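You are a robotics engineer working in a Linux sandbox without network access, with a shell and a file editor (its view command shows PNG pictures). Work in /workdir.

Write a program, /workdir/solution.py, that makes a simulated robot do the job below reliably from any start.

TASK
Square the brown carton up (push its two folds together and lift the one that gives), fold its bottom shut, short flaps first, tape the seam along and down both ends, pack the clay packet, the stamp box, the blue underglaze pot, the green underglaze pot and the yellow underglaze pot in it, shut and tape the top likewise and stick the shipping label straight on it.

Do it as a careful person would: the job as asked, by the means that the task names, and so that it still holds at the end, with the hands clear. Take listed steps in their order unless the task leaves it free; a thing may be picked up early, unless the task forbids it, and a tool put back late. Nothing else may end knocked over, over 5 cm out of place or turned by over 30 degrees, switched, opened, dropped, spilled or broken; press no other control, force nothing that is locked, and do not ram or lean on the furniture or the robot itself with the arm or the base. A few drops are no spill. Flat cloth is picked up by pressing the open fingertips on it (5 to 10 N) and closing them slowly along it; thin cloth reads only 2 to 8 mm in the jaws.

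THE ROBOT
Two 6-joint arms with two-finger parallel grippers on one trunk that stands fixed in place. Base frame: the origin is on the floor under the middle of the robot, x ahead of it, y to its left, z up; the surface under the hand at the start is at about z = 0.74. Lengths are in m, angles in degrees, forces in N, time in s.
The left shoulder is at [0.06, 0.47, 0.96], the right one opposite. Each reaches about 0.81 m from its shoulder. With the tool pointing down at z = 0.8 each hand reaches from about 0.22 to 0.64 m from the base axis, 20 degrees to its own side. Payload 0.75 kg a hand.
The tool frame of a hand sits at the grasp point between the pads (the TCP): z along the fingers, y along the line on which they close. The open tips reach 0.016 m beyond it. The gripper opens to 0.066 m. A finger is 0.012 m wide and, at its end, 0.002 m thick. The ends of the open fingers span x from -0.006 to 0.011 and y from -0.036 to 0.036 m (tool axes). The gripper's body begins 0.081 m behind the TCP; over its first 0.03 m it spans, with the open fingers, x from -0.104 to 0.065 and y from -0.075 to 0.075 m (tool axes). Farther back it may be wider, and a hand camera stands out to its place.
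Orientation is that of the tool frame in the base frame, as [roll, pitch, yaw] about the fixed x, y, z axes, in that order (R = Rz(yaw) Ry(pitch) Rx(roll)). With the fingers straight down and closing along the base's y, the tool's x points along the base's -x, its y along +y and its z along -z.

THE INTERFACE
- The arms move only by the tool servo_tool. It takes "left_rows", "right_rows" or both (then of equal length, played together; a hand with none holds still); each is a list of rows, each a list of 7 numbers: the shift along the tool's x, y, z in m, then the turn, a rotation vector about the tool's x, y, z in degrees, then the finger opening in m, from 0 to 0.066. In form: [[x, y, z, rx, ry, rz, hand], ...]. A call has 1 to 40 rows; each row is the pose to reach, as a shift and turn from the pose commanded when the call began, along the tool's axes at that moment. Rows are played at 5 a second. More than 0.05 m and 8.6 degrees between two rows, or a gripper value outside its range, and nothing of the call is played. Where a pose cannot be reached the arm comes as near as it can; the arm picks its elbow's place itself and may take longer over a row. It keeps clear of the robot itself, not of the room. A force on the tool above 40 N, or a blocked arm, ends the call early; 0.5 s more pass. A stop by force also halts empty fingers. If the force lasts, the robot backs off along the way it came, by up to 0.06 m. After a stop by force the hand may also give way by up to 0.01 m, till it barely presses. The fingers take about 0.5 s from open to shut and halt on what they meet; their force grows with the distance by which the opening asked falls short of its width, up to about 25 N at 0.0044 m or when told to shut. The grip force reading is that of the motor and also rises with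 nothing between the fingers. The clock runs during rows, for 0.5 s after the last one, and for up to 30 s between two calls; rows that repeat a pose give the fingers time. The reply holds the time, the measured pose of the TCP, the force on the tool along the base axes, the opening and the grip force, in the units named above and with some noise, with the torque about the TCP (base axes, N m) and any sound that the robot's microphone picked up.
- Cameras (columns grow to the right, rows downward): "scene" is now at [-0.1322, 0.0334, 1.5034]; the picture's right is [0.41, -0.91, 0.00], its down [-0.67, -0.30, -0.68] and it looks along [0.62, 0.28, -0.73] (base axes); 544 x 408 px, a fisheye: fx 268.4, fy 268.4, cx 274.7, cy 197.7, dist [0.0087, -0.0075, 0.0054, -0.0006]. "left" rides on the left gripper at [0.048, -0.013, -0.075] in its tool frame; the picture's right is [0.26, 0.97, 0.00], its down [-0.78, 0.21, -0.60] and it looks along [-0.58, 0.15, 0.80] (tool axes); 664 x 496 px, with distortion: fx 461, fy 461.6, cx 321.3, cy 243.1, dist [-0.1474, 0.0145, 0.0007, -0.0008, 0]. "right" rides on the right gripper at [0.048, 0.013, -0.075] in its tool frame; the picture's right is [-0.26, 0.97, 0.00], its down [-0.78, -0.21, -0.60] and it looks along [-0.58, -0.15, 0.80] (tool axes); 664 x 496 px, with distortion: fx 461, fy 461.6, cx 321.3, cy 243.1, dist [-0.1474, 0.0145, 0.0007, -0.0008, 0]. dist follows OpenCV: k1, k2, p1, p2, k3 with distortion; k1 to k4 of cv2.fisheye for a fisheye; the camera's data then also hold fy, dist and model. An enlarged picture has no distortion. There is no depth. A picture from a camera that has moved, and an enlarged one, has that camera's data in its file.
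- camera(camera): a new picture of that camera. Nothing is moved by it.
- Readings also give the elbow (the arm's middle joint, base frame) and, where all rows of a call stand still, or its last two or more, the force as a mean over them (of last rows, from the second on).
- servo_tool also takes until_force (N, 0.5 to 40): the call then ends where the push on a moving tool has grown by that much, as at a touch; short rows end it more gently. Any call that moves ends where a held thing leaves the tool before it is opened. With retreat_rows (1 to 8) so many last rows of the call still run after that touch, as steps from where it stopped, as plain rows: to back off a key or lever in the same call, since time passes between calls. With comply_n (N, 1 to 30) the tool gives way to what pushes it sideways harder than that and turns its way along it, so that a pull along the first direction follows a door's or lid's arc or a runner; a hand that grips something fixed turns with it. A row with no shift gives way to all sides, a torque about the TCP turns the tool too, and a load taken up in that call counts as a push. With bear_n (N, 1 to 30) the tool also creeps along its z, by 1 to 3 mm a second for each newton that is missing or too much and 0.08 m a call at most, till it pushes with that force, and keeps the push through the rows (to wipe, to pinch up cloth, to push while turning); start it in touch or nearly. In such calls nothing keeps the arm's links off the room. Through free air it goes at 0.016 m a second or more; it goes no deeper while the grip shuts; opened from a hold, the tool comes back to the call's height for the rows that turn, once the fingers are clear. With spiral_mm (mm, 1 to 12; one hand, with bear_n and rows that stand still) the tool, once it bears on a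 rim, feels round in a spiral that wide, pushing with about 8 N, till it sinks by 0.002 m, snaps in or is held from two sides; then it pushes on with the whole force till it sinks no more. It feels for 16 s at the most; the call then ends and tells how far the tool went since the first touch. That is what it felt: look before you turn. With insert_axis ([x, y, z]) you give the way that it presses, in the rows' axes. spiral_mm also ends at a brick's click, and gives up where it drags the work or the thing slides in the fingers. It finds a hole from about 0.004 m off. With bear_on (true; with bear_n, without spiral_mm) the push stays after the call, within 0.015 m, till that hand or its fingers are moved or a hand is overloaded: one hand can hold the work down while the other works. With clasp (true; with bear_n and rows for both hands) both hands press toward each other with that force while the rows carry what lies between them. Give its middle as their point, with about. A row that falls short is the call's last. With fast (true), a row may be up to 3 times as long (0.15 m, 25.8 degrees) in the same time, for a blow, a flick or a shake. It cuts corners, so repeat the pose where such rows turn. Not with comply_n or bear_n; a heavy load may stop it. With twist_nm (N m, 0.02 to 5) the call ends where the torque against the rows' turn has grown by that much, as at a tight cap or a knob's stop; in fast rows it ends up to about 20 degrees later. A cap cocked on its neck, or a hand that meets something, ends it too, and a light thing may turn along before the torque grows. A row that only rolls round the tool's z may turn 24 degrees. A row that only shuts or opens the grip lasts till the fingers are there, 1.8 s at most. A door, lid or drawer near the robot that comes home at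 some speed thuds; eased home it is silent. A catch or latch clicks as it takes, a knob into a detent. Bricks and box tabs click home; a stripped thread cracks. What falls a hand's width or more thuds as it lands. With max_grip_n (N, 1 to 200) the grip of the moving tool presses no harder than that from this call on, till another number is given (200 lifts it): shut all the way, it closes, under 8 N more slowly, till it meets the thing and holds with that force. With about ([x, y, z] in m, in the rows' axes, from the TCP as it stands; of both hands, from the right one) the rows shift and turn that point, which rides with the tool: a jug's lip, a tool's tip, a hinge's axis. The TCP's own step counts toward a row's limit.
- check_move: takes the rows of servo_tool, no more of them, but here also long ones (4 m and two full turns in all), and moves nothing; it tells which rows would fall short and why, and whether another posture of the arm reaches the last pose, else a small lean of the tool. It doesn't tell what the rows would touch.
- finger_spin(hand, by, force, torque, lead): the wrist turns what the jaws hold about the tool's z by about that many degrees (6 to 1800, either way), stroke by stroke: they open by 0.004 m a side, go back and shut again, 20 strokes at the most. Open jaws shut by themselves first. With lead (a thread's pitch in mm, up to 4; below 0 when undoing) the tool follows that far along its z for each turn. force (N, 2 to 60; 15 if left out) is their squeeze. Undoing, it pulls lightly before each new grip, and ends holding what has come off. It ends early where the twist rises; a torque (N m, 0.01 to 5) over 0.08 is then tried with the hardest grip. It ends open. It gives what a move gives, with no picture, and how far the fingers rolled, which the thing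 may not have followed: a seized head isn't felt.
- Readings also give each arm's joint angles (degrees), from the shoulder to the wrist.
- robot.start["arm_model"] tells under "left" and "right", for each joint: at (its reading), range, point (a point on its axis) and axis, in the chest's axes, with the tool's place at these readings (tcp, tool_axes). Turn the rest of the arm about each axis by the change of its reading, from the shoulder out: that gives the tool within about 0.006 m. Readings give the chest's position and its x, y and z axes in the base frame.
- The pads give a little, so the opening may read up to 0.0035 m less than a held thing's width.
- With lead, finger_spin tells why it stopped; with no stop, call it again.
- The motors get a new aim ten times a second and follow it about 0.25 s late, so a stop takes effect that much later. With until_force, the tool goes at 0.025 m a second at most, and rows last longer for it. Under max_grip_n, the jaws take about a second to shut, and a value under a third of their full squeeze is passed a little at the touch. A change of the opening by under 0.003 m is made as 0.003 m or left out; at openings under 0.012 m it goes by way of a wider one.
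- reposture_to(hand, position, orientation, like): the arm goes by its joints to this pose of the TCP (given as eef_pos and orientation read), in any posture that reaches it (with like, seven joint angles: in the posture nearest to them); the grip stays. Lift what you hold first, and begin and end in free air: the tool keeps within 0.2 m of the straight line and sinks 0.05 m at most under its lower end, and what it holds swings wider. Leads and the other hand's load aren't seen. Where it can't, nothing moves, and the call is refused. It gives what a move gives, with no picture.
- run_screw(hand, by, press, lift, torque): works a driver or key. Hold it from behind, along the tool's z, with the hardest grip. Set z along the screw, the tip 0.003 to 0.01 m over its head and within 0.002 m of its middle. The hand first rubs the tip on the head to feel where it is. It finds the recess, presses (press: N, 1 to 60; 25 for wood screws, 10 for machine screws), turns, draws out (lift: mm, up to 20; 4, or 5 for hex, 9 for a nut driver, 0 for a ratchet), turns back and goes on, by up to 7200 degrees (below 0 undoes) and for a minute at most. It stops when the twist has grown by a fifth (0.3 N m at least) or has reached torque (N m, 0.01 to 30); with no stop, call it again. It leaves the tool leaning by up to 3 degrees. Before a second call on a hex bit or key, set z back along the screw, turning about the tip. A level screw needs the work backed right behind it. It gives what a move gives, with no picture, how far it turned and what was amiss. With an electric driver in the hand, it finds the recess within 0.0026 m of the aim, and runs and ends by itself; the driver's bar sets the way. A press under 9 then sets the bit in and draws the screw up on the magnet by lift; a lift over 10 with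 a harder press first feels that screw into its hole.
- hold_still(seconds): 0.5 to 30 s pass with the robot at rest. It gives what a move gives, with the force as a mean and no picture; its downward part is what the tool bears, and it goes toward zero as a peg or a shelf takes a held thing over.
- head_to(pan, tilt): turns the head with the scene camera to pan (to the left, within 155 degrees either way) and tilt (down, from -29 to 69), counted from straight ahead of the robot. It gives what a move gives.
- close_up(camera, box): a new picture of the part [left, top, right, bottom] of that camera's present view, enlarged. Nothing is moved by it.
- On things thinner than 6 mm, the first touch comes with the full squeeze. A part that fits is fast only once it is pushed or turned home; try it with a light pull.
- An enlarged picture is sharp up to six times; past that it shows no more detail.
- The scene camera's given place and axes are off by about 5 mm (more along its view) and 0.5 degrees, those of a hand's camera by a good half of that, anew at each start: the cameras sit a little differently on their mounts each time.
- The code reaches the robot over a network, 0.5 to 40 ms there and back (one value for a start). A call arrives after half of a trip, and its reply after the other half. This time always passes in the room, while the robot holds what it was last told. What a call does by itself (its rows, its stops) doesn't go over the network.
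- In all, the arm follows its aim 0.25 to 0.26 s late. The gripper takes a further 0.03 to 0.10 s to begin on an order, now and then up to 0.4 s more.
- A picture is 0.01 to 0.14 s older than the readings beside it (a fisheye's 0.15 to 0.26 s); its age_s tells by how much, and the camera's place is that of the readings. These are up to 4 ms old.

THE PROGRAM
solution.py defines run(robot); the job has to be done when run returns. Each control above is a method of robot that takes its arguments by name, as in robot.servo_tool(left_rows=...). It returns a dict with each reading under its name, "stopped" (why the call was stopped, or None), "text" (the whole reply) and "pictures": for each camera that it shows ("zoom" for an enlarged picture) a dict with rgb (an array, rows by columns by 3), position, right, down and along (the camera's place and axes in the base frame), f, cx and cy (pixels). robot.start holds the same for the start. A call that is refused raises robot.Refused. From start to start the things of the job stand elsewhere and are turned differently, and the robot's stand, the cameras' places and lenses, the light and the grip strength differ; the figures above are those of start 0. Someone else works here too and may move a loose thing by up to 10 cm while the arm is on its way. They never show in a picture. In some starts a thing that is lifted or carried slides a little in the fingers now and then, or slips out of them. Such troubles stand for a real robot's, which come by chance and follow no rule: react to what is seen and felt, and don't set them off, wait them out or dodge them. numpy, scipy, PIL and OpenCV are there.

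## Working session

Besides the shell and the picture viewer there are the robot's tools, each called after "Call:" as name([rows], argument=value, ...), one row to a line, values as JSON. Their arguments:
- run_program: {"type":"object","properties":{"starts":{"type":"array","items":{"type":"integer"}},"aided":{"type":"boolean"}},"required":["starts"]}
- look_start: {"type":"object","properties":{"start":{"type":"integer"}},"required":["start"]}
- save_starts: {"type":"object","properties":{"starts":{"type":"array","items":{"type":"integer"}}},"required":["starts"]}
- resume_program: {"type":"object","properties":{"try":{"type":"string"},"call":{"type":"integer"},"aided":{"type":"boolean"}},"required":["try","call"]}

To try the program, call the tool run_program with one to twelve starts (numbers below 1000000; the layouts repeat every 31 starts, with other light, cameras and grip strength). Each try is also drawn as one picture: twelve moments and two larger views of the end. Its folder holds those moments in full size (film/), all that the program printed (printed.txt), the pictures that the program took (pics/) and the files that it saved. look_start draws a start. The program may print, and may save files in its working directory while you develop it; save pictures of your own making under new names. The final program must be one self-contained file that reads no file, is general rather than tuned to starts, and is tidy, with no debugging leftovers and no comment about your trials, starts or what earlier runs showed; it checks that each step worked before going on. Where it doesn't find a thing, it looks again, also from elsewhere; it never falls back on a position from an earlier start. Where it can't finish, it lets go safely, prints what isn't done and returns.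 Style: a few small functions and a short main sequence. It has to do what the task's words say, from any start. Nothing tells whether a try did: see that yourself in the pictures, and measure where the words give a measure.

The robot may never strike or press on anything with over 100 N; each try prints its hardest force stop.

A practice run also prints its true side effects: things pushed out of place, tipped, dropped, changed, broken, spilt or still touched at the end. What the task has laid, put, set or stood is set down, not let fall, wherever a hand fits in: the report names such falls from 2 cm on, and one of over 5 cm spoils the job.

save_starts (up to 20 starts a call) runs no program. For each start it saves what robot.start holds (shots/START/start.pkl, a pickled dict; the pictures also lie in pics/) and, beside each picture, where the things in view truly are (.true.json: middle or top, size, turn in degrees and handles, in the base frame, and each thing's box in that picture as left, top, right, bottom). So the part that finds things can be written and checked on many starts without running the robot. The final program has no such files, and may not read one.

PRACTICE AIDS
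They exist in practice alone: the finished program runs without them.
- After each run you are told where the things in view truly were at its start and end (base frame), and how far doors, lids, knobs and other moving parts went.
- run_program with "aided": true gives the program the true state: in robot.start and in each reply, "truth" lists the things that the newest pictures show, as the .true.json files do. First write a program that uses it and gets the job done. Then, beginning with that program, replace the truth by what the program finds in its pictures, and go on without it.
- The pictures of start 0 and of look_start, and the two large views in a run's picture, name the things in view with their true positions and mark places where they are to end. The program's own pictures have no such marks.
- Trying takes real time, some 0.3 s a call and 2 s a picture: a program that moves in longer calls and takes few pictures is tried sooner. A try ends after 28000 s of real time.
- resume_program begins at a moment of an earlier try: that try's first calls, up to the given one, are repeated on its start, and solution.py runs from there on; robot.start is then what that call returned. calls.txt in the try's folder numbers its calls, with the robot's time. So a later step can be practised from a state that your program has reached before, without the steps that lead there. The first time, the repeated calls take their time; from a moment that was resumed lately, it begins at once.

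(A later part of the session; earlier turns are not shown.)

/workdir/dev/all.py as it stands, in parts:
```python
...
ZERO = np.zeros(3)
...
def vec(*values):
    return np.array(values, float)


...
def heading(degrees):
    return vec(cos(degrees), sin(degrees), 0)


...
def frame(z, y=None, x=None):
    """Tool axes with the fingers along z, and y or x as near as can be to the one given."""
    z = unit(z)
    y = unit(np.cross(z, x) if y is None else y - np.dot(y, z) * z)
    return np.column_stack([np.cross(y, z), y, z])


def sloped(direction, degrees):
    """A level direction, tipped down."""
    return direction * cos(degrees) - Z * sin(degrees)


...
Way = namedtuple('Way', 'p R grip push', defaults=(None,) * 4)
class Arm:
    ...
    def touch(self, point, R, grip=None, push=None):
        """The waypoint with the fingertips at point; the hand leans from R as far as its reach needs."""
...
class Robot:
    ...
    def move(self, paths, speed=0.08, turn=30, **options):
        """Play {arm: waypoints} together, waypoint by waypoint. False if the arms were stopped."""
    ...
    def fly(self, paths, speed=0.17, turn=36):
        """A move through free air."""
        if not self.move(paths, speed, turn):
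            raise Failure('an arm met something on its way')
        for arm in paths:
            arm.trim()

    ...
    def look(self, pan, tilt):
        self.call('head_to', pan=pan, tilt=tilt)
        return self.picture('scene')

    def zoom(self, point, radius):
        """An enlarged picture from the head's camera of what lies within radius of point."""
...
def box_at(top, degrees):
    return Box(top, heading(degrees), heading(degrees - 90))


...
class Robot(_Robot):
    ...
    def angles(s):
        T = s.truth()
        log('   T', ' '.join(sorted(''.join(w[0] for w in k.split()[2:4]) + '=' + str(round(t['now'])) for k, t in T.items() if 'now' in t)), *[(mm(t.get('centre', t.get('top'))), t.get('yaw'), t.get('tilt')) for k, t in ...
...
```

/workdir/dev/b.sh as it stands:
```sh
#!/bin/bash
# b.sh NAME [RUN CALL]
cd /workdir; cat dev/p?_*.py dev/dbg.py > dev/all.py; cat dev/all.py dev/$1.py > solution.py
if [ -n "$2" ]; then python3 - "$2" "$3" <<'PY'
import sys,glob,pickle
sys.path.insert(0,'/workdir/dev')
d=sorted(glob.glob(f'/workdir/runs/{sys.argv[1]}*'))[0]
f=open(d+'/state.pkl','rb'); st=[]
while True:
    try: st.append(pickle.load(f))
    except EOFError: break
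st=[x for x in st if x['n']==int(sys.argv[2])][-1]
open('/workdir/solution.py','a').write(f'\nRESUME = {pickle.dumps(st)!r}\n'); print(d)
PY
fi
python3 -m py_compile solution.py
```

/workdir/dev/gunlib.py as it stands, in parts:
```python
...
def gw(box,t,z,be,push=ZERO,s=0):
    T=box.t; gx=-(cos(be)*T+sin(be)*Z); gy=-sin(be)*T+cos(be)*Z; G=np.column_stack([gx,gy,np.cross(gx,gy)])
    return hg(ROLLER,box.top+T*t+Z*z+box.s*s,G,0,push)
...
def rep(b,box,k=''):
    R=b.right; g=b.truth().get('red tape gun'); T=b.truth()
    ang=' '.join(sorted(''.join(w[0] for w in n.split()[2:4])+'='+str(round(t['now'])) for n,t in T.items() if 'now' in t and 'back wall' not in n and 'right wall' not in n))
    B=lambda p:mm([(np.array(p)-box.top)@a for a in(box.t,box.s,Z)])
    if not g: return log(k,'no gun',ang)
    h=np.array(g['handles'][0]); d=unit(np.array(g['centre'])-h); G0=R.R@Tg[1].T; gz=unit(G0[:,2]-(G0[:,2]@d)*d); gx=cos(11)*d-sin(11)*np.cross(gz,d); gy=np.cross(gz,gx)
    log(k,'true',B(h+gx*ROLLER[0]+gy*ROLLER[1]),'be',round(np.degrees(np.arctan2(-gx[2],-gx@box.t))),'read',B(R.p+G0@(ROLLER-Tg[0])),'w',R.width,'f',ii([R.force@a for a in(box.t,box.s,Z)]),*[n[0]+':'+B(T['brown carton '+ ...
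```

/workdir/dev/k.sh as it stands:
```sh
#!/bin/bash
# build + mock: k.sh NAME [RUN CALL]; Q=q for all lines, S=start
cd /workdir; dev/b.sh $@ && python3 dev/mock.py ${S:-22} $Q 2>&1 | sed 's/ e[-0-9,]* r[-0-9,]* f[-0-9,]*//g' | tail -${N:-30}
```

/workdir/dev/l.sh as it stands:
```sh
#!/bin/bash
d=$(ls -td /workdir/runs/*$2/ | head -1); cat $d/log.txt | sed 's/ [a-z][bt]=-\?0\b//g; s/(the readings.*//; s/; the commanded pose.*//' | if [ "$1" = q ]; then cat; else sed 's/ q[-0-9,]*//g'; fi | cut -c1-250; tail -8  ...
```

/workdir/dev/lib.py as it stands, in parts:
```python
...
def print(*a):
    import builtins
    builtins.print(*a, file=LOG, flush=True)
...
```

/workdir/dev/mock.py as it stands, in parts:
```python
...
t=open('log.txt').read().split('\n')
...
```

View /workdir/tmp/m.png

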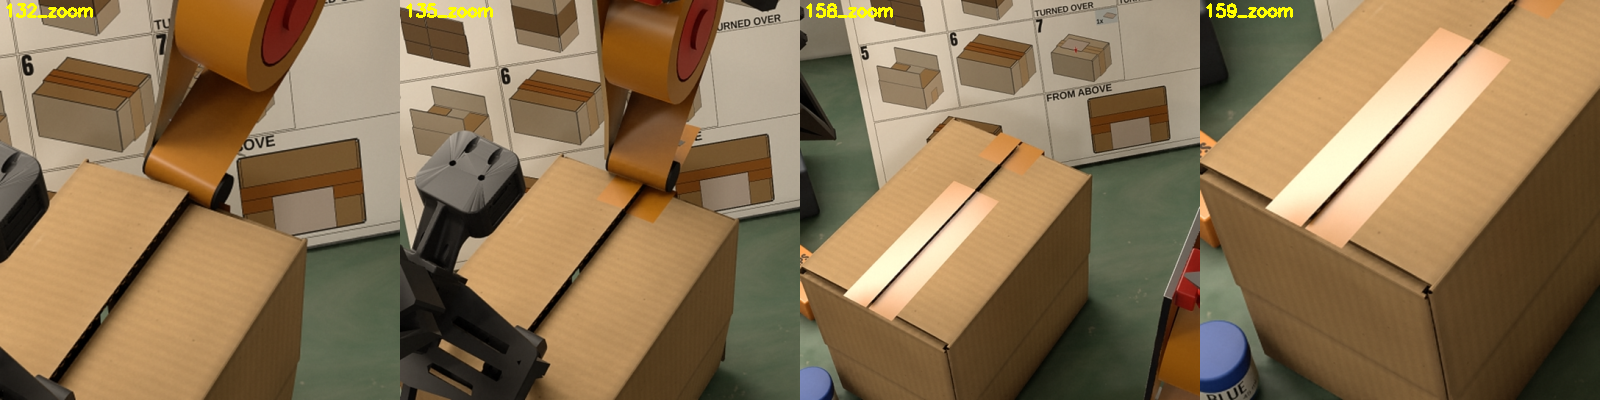

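```bash
cd /workdir
cat > dev/x10.py <<'E'
def main(b):
    L,R=b.arms; b.look(-12,48); box=box_at(vec(.398,-.076,.931),139); b.mem['box']=tuple(box); t=box.t
    b.quiet=True; rep(b,box,'start')
    def go(tt,z,be,ft,fz,sp=.04): b.move({R:[gw(box,tt,z,be,t*ft+Z*fz,-.004)]},sp); rep(b,box,(tt,z,be))
    go(-.122,-.05,112,6,0); go(-.122,-.0,110,6,1); go(-.122,.02,106,3,1); go(-.116,.032,102,2,1); go(-.106,.032,100,1,0); go(-.106,.018,100,0,-8); b.zoom(box.top-t*.1,.1)
    go(-.085,.018,95,2,-8); go(-.085,.03,95,0,0); go(-.06,.03,90,0,0); go(-.06,.018,90,0,-8); go(-.05,.018,88,2,-8);  go(-.05,.03,88,0,0); go(-.015,.03,85,0,0); go(-.015,.018,85,0,-8); go(0,.018,80,2,-8)
    RL=frame(sloped(heading(-80),50),x=-X)
    b.fly({L:[Way(push=ZERO),Way(L.goal.p+Z*.03+t*.02),Way(L.goal.p+Z*.05+t*.06+box.s*.12),L.touch(box.top+box.s*.2+Z*.05,RL,0)]}); rep(b,box,'left off'); b.zoom(box.top-t*.05,.13)
    go(.05,.018,60,2,-7); go(.09,.018,40,2,-6)
    b.fly({L:L.touch(box.top-t*.02+Z*.04,RL)}); b.move({L:L.touch(box.top-t*.02+Z*.003,RL,0,-Z*12)},.04); rep(b,box,'L')
    go(.11,.02,28,2,-5); go(.118,.018,22,0,-4); go(.124,.012,20,-3,-3); go(.126,0,20,-6,-2); go(.126,-.02,20,-6,-2); go(.126,-.04,20,-6,-2)
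    for be in(28,36,44,52): go(.126,-.04,be,-5,0)
    go(.17,-.03,50,0,0); go(.17,.06,70,0,0); b.move({L:[Way(push=ZERO),Way(L.goal.p+Z*.03)]}); b.fly({R:Way(R.goal.p-box.s*.25+Z*.05),L:Way(L.goal.p+Z*.1+Y*.15,push=ZERO)}); b.zoom(box.top,.17); b.zoom(box.top+t*.11,.1); b.angles()
E
cat dev/gunlib.py dev/x10.py > dev/e10.py; dev/k.sh e10 043 92
```

```text
/workdir/runs/043_start22
```

Call:
resume_program(try="043_start22", call=92, aided=true)

```text
start 22: the program ran to its end; ended at 234 s after 40 calls; force stops 0; side effects: tape gun is still touched; picture: runs/047_start22/film.png
truly, at the start (base frame, m): brown carton middle [0.429, -0.042, 0.742], turned -90.0 degrees; clay packet middle [0.393, 0.279, 0.759], turned 7.0 degrees; brown carton inside top [0.38, -0.042, 0.818], turned -90.0 degrees; stamp box middle [0.492, 0.137, 0.756], turned -51.0 degrees; blue underglaze pot middle [0.34, 0.128, 0.763], turned -78.0 degrees; green underglaze pot middle [0.501, 0.263, 0.763], turned 10.0 degrees; yellow underglaze pot middle [0.318, 0.215, 0.763], turned 116.0 degrees; shipping label middle [0.613, 0.182, 0.815], turned -79.0 degrees; brown carton left bottom flap middle [0.339, -0.007, 0.748], turned to 0.0 degrees (shut 90.0, open 0.0); brown carton front bottom flap middle [0.335, -0.042, 0.742], turned to 0.0 degrees (shut 90.0, open 0.0); label feeder middle [0.639, 0.186, 0.777], turned -79.0 degrees; brown carton left wall middle [0.429, -0.007, 0.748], turned to 2.0 degrees (shut 90.0, open 0.0); brown carton back bottom flap middle [0.335, -0.192, 0.751], turned to 0.0 degrees (shut 90.0, open 0.0); brown carton left top flap middle [0.519, -0.007, 0.748], turned to 0.0 degrees (shut 90.0, open 0.0); brown carton back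 wall middle [0.429, -0.192, 0.751], turned to 178.0 degrees (shut 90.0, open 0.0); middle mould piece middle [0.5, 0.579, 0.779], turned -85.0 degrees
truly, at the end (base frame, m): brown carton middle [0.353, -0.134, 0.871], turned -39.0 degrees; clay packet middle [0.393, 0.279, 0.759], turned 7.0 degrees; brown carton inside top [0.401, -0.074, 0.921], turned -39.0 degrees; stamp box middle [0.492, 0.137, 0.756], turned -51.0 degrees; blue underglaze pot middle [0.34, 0.128, 0.763], turned -78.0 degrees; green underglaze pot middle [0.501, 0.263, 0.763], turned 10.0 degrees; yellow underglaze pot middle [0.318, 0.215, 0.763], turned 116.0 degrees; shipping label middle [0.613, 0.182, 0.815], turned -79.0 degrees; red tape gun middle [0.093, -0.155, 1.178], turned -26.0 degrees; brown carton back bottom flap middle [0.429, -0.047, 0.928], turned to 89.4 degrees (shut 90.0, open 0.0); brown carton left bottom flap middle [0.346, -0.029, 0.92], turned to 94.7 degrees (shut 90.0, open 0.0); brown carton back wall middle [0.453, -0.017, 0.871], turned to 91.6 degrees (shut 90.0, open 0.0); brown carton front bottom flap middle [0.377, -0.104, 0.927], turned to 90.5 degrees (shut 90.0, open 0.0); brown carton left wall middle [0.317, -0.004, 0.871], turned to 88.4 degrees (shut 90.0, open 0.0); brown carton right bottom flap middle [0.461, -0.122, 0.92], turned to 94.2 degrees (shut 90.0, open 0.0); brown carton right wall middle [0.489, -0.147, 0.871], turned to 88.4 degrees (shut 90.0, open 0.0)
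truly, parts that move: brown carton left bottom flap turns from 90 (shut) to 0 (open) degrees: 0 at the start, 0 to 94.7 on the way, 94.7 at the end; brown carton front bottom flap turns from 90 (shut) to 0 (open) degrees: 0 at the start, 0 to 90.5 on the way, 90.5 at the end; brown carton left wall turns from 90 (shut) to 0 (open) degrees: 2 at the start, 2 to 88.6 on the way, 88.4 at the end; brown carton back bottom flap turns from 90 (shut) to 0 (open) degrees: 0 at the start, 0 to 89.6 on the way, 89.4 at the end; brown carton left top flap turns from 90 (shut) to 0 (open) degrees: 0 at the start, 0 to 0.1 on the way, 0.1 at the end; brown carton back wall turns from 90 (shut) to 0 (open) degrees: 178 at the start, 91.4 to 178 on the way, 91.6 at the end; brown carton right bottom flap turns from 90 (shut) to 0 (open) degrees: 94.3 at the start, 94.2 to 94.3 on the way, 94.2 at the end; brown carton front top flap turns from 90 (shut) to 0 (open) degrees: 3.8 at the start, 1.7 to 4.5 on the way, 1.7 at the end
```

```bash
cd /workdir; dev/l.sh | sed 's/ lb=94//; s/ rb=94//'; python3 dev/m.py - 4 400 zoom
```

```text
start true -127,18,-51 be 111 read -122,10,-51 w 0.0217 f -9,6,-4 l:109,1,-60 bb=85 fb=90 ft=4 lw=89
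   ! 95 heard: rip
(-0.122, -0.05, 112) true -128,9,-60 be 110 read -112,-2,-52 w 0.0224 f -9,7,-3 l:109,1,-60 bb=85 fb=90 ft=4 lw=89
   ! 96 heard: rip
(-0.122, -0.0, 110) true -124,12,-7 be 109 read -110,-2,-1 w 0.0226 f -6,1,-8 l:110,0,-60 bb=85 fb=90 ft=4 lw=89
(-0.122, 0.02, 106) true -116,13,18 be 106 read -106,-1,20 w 0.0222 f -1,1,-7 l:110,0,-60 bb=85 fb=90 ft=4 lw=89
(-0.116, 0.032, 102) true -104,15,32 be 104 read -101,-1,31 w 0.0219 f -4,4,-2 l:110,0,-60 bb=85 fb=90 ft=4 lw=89
(-0.106, 0.032, 100) true -102,12,29 be 101 read -98,-3,29 w 0.0219 f -5,7,-2 l:110,0,-60 bb=85 fb=90 ft=4 lw=89
   ! 100 heard: rip
(-0.106, 0.018, 100) true -104,6,11 be 100 read -106,-6,9 w 0.0217 f -3,4,4 l:111,-1,-60 bb=90 fb=90 ft=4 lw=88
   ! 102 heard: rip
(-0.085, 0.018, 95) true -71,8,11 be 98 read -74,-6,8 w 0.0217 f -3,5,3 l:111,-1,-60 bb=90 bt=-2 fb=90 lb=95 lw=88
(-0.085, 0.03, 95) true -76,8,26 be 97 read -79,-5,24 w 0.0217 f 0,0,-6 l:111,-1,-60 bb=90 bt=-2 fb=90 lb=95 lw=88
(-0.06, 0.03, 90) true -53,9,30 be 92 read -59,-4,27 w 0.0217 f -3,7,-1 l:111,-1,-60 bb=90 bt=-2 fb=90 lb=95 lw=88
   ! 105 heard: rip
(-0.06, 0.018, 90) true -57,5,10 be 91 read -60,-8,9 w 0.0217 f -1,5,3 l:111,-1,-60 bb=89 bt=-2 fb=90 lb=95 lw=88
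   ! 106 heard: rip
(-0.05, 0.018, 88) true -33,8,11 be 91 read -39,-6,8 w 0.0217 f -3,4,3 l:111,-1,-60 bb=89 bt=-2 fb=90 lb=95 lw=88
(-0.05, 0.03, 88) true -38,7,27 be 90 read -45,-6,24 w 0.0217 f 1,-1,-6 l:111,-1,-60 bb=89 bt=-2 fb=90 lb=95 lw=88
(-0.015, 0.03, 85) true -4,10,29 be 88 read -14,-4,27 w 0.0217 f -2,8,-2 l:111,-1,-60 bb=89 bt=-2 fb=90 lb=95 lw=88
   ! 109 heard: rip
(-0.015, 0.018, 85) true -6,5,10 be 87 read -15,-8,9 w 0.0217 f -1,5,4 l:111,-1,-60 bb=89 bt=-2 fb=90 lb=95 lw=88
   ! 110 heard: rip
(0, 0.018, 80) true 24,4,11 be 84 read 13,-8,10 w 0.0217 f 0,-1,1 l:111,-1,-60 bb=89 bt=-2 fb=90 lb=95 lw=88
left off true 24,5,11 be 84 read 13,-8,10 w 0.0217 f -1,-1,1 l:111,1,-60 r:-113,7,-60 bb=90 bt=-1 fb=90 lb=95 lw=88
   ! 113 heard: rip, rip
(0.05, 0.018, 60) true 71,7,10 be 64 read 59,-2,17 w 0.0217 f -2,-3,3 l:110,2,-60 r:-113,8,-60 bb=90 fb=90 lb=95 lw=88
   ! 114 heard: rip, rip
(0.09, 0.018, 40) true 99,6,8 be 41 read 99,-1,15 w 0.022 f -6,-4,1 l:110,2,-60 r:-113,8,-60 bb=90 fb=90 lb=95 lw=88
L true 101,7,8 be 42 read 100,-2,14 w 0.022 f -4,-3,1 l:110,0,-60 r:-113,6,-60 bb=90 fb=90 ft=4 lw=88
(0.11, 0.02, 28) true 129,2,-13 be 34 read 125,-8,-2 w 0.0217 f -7,-5,-5 l:109,-1,-60 r:-114,4,-60 bb=90 fb=90 ft=4 lw=88
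(0.118, 0.018, 22) true 126,3,-11 be 26 read 123,-7,1 w 0.0217 f -7,-6,-5 l:109,-1,-60 r:-114,4,-60 bb=90 fb=90 ft=4 lw=88
(0.124, 0.012, 20) true 125,6,-14 be 24 read 122,-4,0 w 0.0217 f -5,-5,-4 l:109,-1,-60 r:-114,4,-60 bb=90 fb=90 ft=4 lw=88
   ! 120 heard: rip
(0.126, 0, 20) true 124,7,-23 be 23 read 121,-4,-7 w 0.0219 f 3,0,-2 l:109,-2,-60 r:-115,5,-60 bb=90 fb=90 ft=4 lw=88
(0.126, -0.02, 20) true 124,5,-42 be 23 read 120,-4,-25 w 0.0219 f 5,-1,-2 l:109,-2,-60 r:-115,5,-60 bb=90 fb=90 ft=4 lw=88
   ! 122 heard: rip
(0.126, -0.04, 20) true 124,5,-62 be 23 read 120,-4,-45 w 0.0219 f 4,0,-2 l:109,-2,-60 r:-115,5,-60 bb=90 fb=90 ft=4 lw=88
(0.126, -0.04, 28) true 125,5,-66 be 31 read 115,-4,-44 w 0.022 f 11,6,-5 l:109,-2,-60 r:-115,5,-60 bb=90 fb=90 ft=4 lw=88
(0.126, -0.04, 36) true 125,5,-64 be 39 read 112,-3,-43 w 0.022 f 11,7,-5 l:109,-2,-60 r:-115,5,-60 bb=90 fb=90 ft=4 lw=88
(0.126, -0.04, 44) true 124,4,-61 be 47 read 109,-4,-43 w 0.022 f 9,7,-5 l:109,-2,-60 r:-115,5,-60 bb=90 fb=90 ft=4 lb=95 lw=88
   ! 126 heard: snap
(0.126, -0.04, 52) true 130,4,-59 be 55 read 109,-4,-42 w 0.022 f 8,7,-4 l:108,-1,-60 r:-115,5,-60 bb=90 fb=90 ft=4 lb=95 lw=88
(0.17, -0.03, 50) true 189,5,-46 be 56 read 169,-5,-31 w 0.022 f -6,-6,-6 l:108,-1,-60 r:-115,5,-60 bb=90 fb=90 ft=4 lb=95 lw=88
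(0.17, 0.06, 70) true 184,9,46 be 73 read 169,-4,53 w 0.0219 f 1,2,-6 l:108,-1,-60 r:-115,5,-60 bb=90 fb=90 ft=4 lb=95 lw=88
   T bb=89 bw=92 fb=90 lb=95 lw=88 rw=88 ('353,-134,871', -39.0, 90) ('401,-74,921', -39.0, None)
/workdir/runs/047_start22 4
```

View /workdir/tmp/m.png

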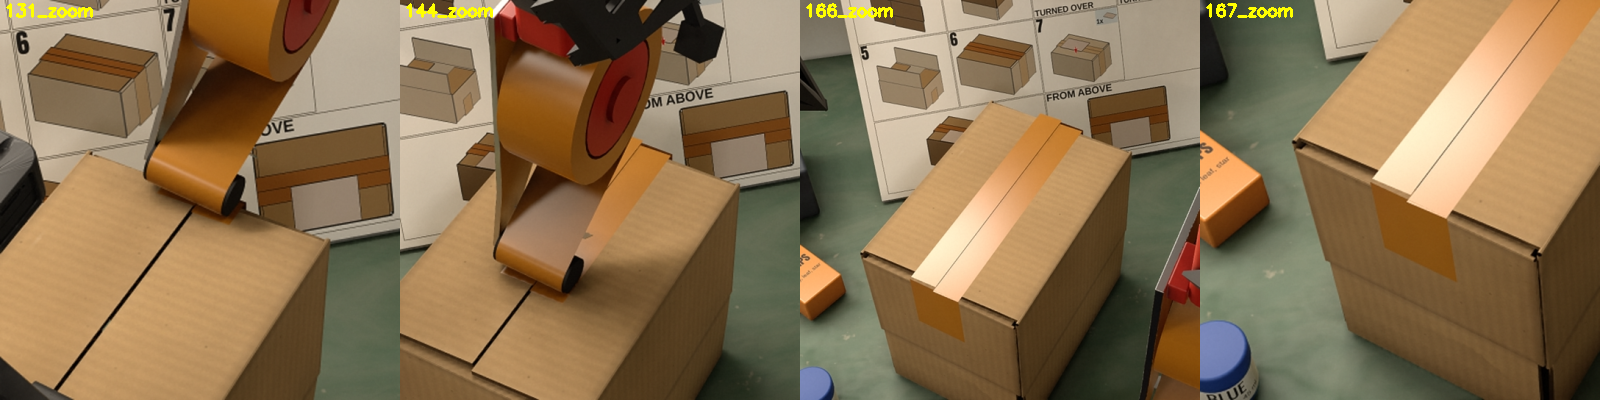

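```bash
cd /workdir
cp dev/x10.py dev/x10_ok.py; cat tmp/lay.py; python3 tmp/lay.py | head -40; cat tmp/top.py | head -30; python3 -c "
import json;d=json.load(open('shots/22/pics/000_scene.true.json'));
for t in (d if isinstance(d,list) else d.get('things',d)): print(str(t)[:200])" | grep -v carton
```

```text
import json,glob,cv2,numpy as np,sys
sys.path.insert(0,'dev')
ims=[]
S=260
def P(p): return (int((0.55-p[1])*S),int((0.95-p[0])*S))
for s in range(31):
    T={}
    for f in glob.glob(f'shots/{s}/pics/*.true.json'):
        t=json.load(open(f)); t=t['things'] if isinstance(t,dict) else t
        for x in t: T[x['name']]=x
    im=np.full((int(.8*S),int(1.25*S),3),255,np.uint8)
    for g in np.arange(-.6,.6,.2): cv2.line(im,P((1,g)),P((0,g)),(220,220,220) if abs(g)>.01 else (150,150,150))
    for g in (.2,.4,.6,.8): cv2.line(im,P((g,1)),P((g,-1)),(220,220,220))
    def box(c,sz,yaw,col,th=1):
        a=np.radians(yaw);u=np.array([np.cos(a),np.sin(a)]);v=np.array([-u[1],u[0]])
        cv2.polylines(im,[np.array([P(np.array(c[:2])+i*u*sz[0]/2+j*v*sz[1]/2) for i,j in((1,1),(1,-1),(-1,-1),(-1,1))])],True,col,th)
    for k,x in T.items():
        if 'size' not in x or 'centre' not in x: continue
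        if k=='brown carton':
            a=np.radians(x['yaw']);u=np.array([np.cos(a),np.sin(a)])
            box(np.array(x['centre'][:2])+u*.075,(.37,.254),x['yaw'],(0,100,180),2); box(x['centre'],(.22,.104),x['yaw'],(0,100,180))
        else: box(x['centre'],x['size'],x['yaw'],(0,0,255) if 'gun' in k else (0,160,0) if any(w in k for w in('pot','clay pack','stamp')) else (90,90,90))
    cv2.putText(im,str(s),(3,15),0,.5,(0,0,0),1); cv2.rectangle(im,(0,0),im.shape[1::-1],(0,0,0))
    ims.append(im)
while len(ims)%5: ims.append(ims[0]*0)
cv2.imwrite('tmp/m.png',np.vstack([np.hstack(ims[r:r+5]) for r in range(0,len(ims),5)]))
import sys,glob; sys.path.insert(0,'dev')
from all import *
ims=[]
res=.005
xs=np.arange(.95,.15,-res); ys=np.arange(.6,-.8,-res)
P=np.stack(np.broadcast_arrays(xs[:,None],ys[None],TABLE),-1)
for s in range(31):
    pic=loadpic(f'shots/{s}/pics/000_scene.png')
    u=project(pic,P).reshape(len(xs),len(ys),2).astype(np.float32)
    im=cv2.remap(pic['rgb'][...,::-1],u[...,0],u[...,1],cv2.INTER_LINEAR)
    for g in np.arange(-.6,.6,.2): im[::3,int(round((.6-g)/res))]=(255,255,0) if abs(g)<.01 else 255
    for g in (.2,.4,.6,.8): im[int(round((.95-g)/res)),::3]=255
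    cv2.putText(im,str(s),(3,15),0,.5,(0,255,255),2); ims.append(im)
while len(ims)%6: ims.append(ims[0]*0)
cv2.imwrite('tmp/m.png',np.vstack([np.hstack(ims[r:r+6]) for r in range(0,len(ims),6)]))
{'name': 'clay packet', 'centre': [0.393, 0.279, 0.759], 'size': [0.052, 0.085, 0.038], 'yaw': 7.0, 'tilt': 0, 'foot_top_z': [0.74, 0.778], 'box': [200, 110, 229, 130]}
{'name': 'stamp box', 'centre': [0.492, 0.137, 0.756], 'size': [0.05, 0.075, 0.032], 'yaw': -51.0, 'tilt': 0, 'foot_top_z': [0.74, 0.772], 'box': [248, 90, 272, 114]}
{'name': 'blue underglaze pot', 'centre': [0.34, 0.128, 0.763], 'size': [0.042, 0.042, 0.046], 'yaw': -78.0, 'tilt': 0, 'foot_top_z': [0.74, 0.786], 'box': [249, 126, 263, 143]}
{'name': 'green underglaze pot', 'centre': [0.501, 0.263, 0.763], 'size': [0.042, 0.042, 0.046], 'yaw': 10.0, 'tilt': 0, 'foot_top_z': [0.74, 0.786], 'box': [219, 87, 233, 104]}
{'name': 'yellow underglaze pot', 'centre': [0.318, 0.215, 0.763], 'size': [0.042, 0.042, 0.046], 'yaw': 116.0, 'tilt': 0, 'foot_top_z': [0.74, 0.786], 'box': [220, 128, 236, 147]}
{'name': 'shipping label', 'centre': [0.613, 0.182, 0.815], 'size': [0.076, 0.114, 0.0], 'yaw': -79.0, 'tilt': 0, 'foot_top_z': [0.814, 0.816], 'box': [242, 56, 264, 77]}
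{'name': 'label feeder', 'centre': [0.639, 0.186, 0.777], 'size': [0.12, 0.118, 0.075], 'yaw': -79.0, 'tilt': 0, 'foot_top_z': [0.74, 0.815], 'box': [236, 53, 270, 86]}
{'name': 'middle mould piece', 'centre': [0.5, 0.579, 0.779], 'size': [0.045, 0.056, 0.078], 'yaw': -85.0, 'tilt': 0, 'foot_top_z': [0.74, 0.818], 'box': [137, 80, 160, 106]}
```

View /workdir/tmp/m.png

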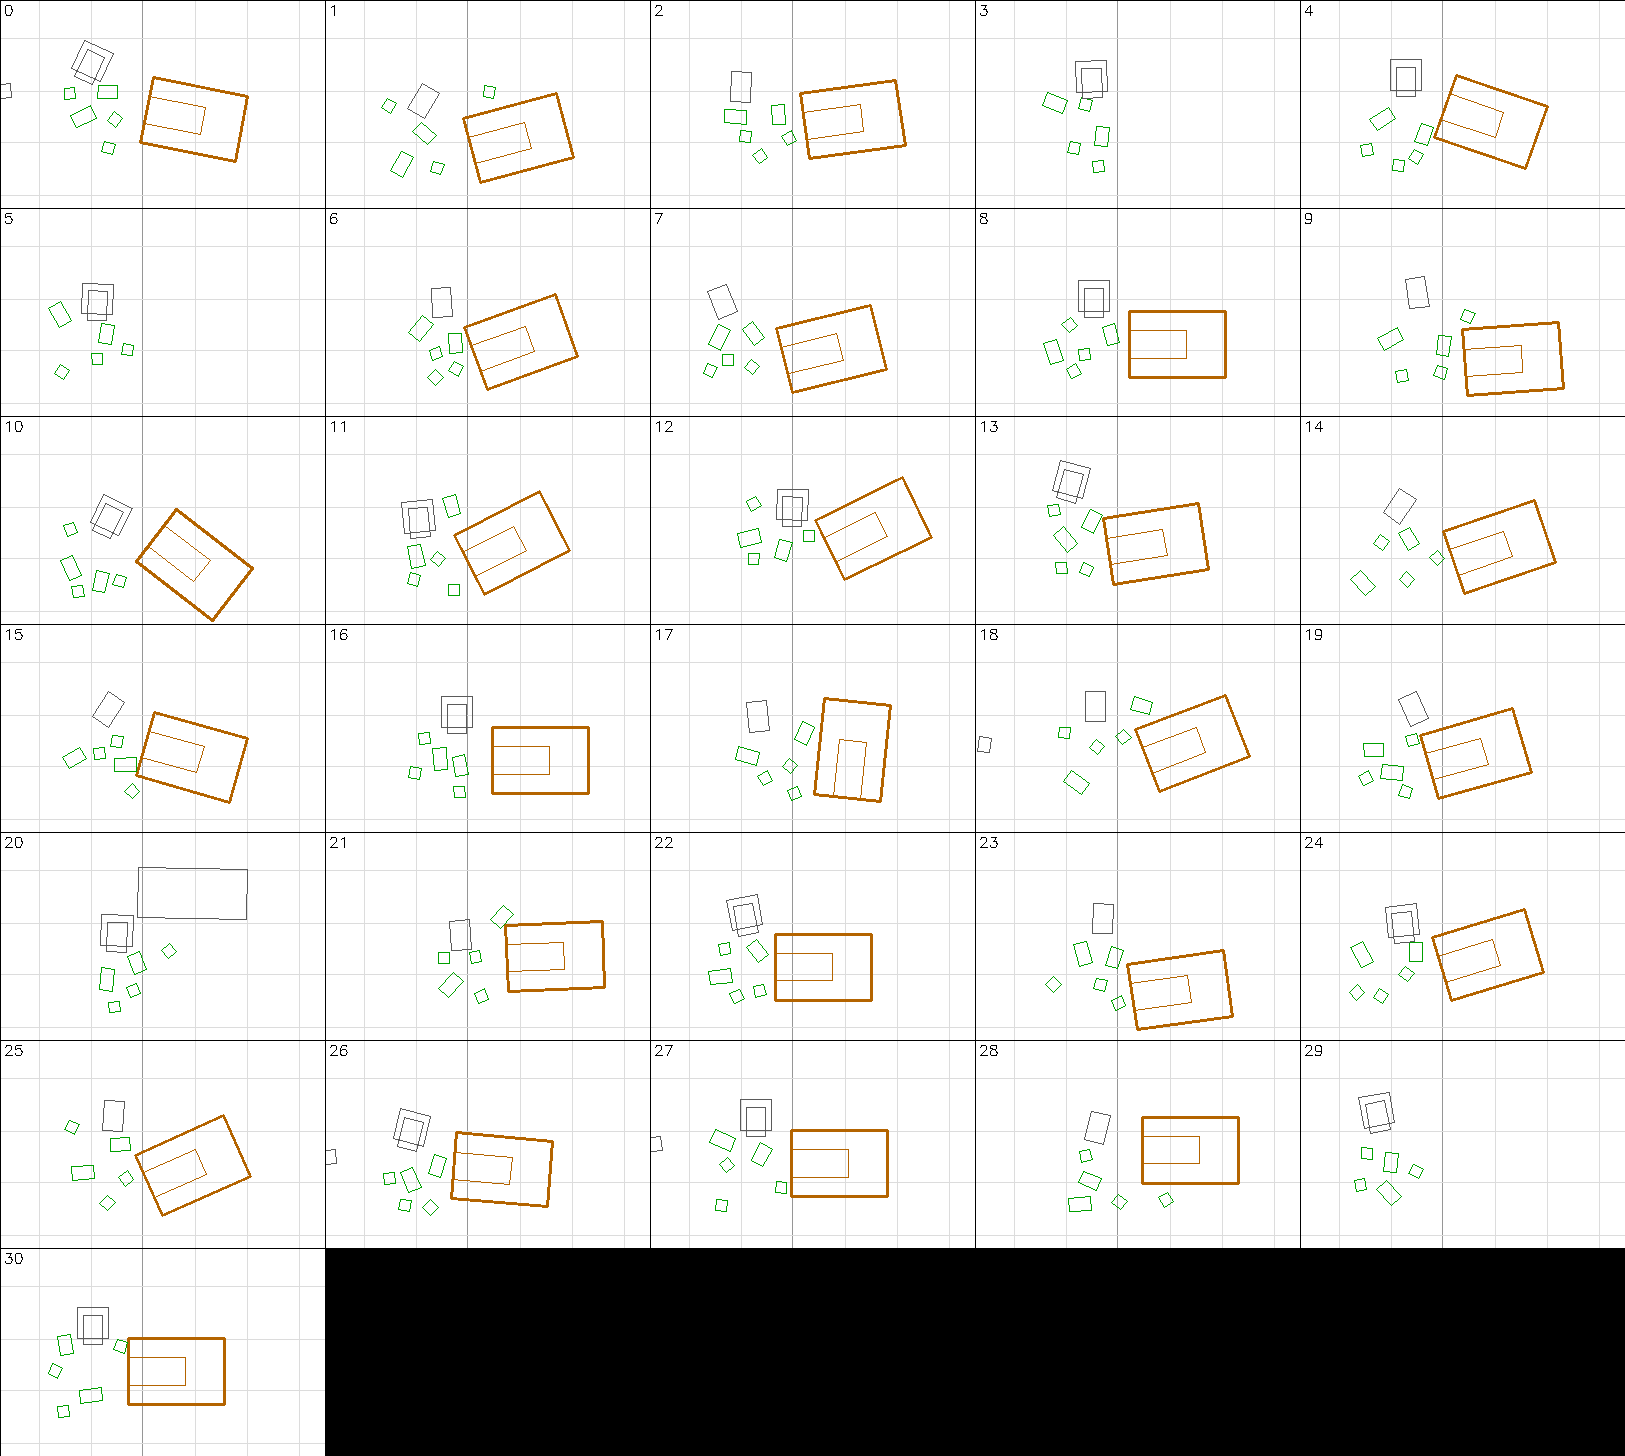

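```bash
cd /workdir; python3 tmp/top.py; cp tmp/m.png tmp/m2.png
```

```text
(no output)
```

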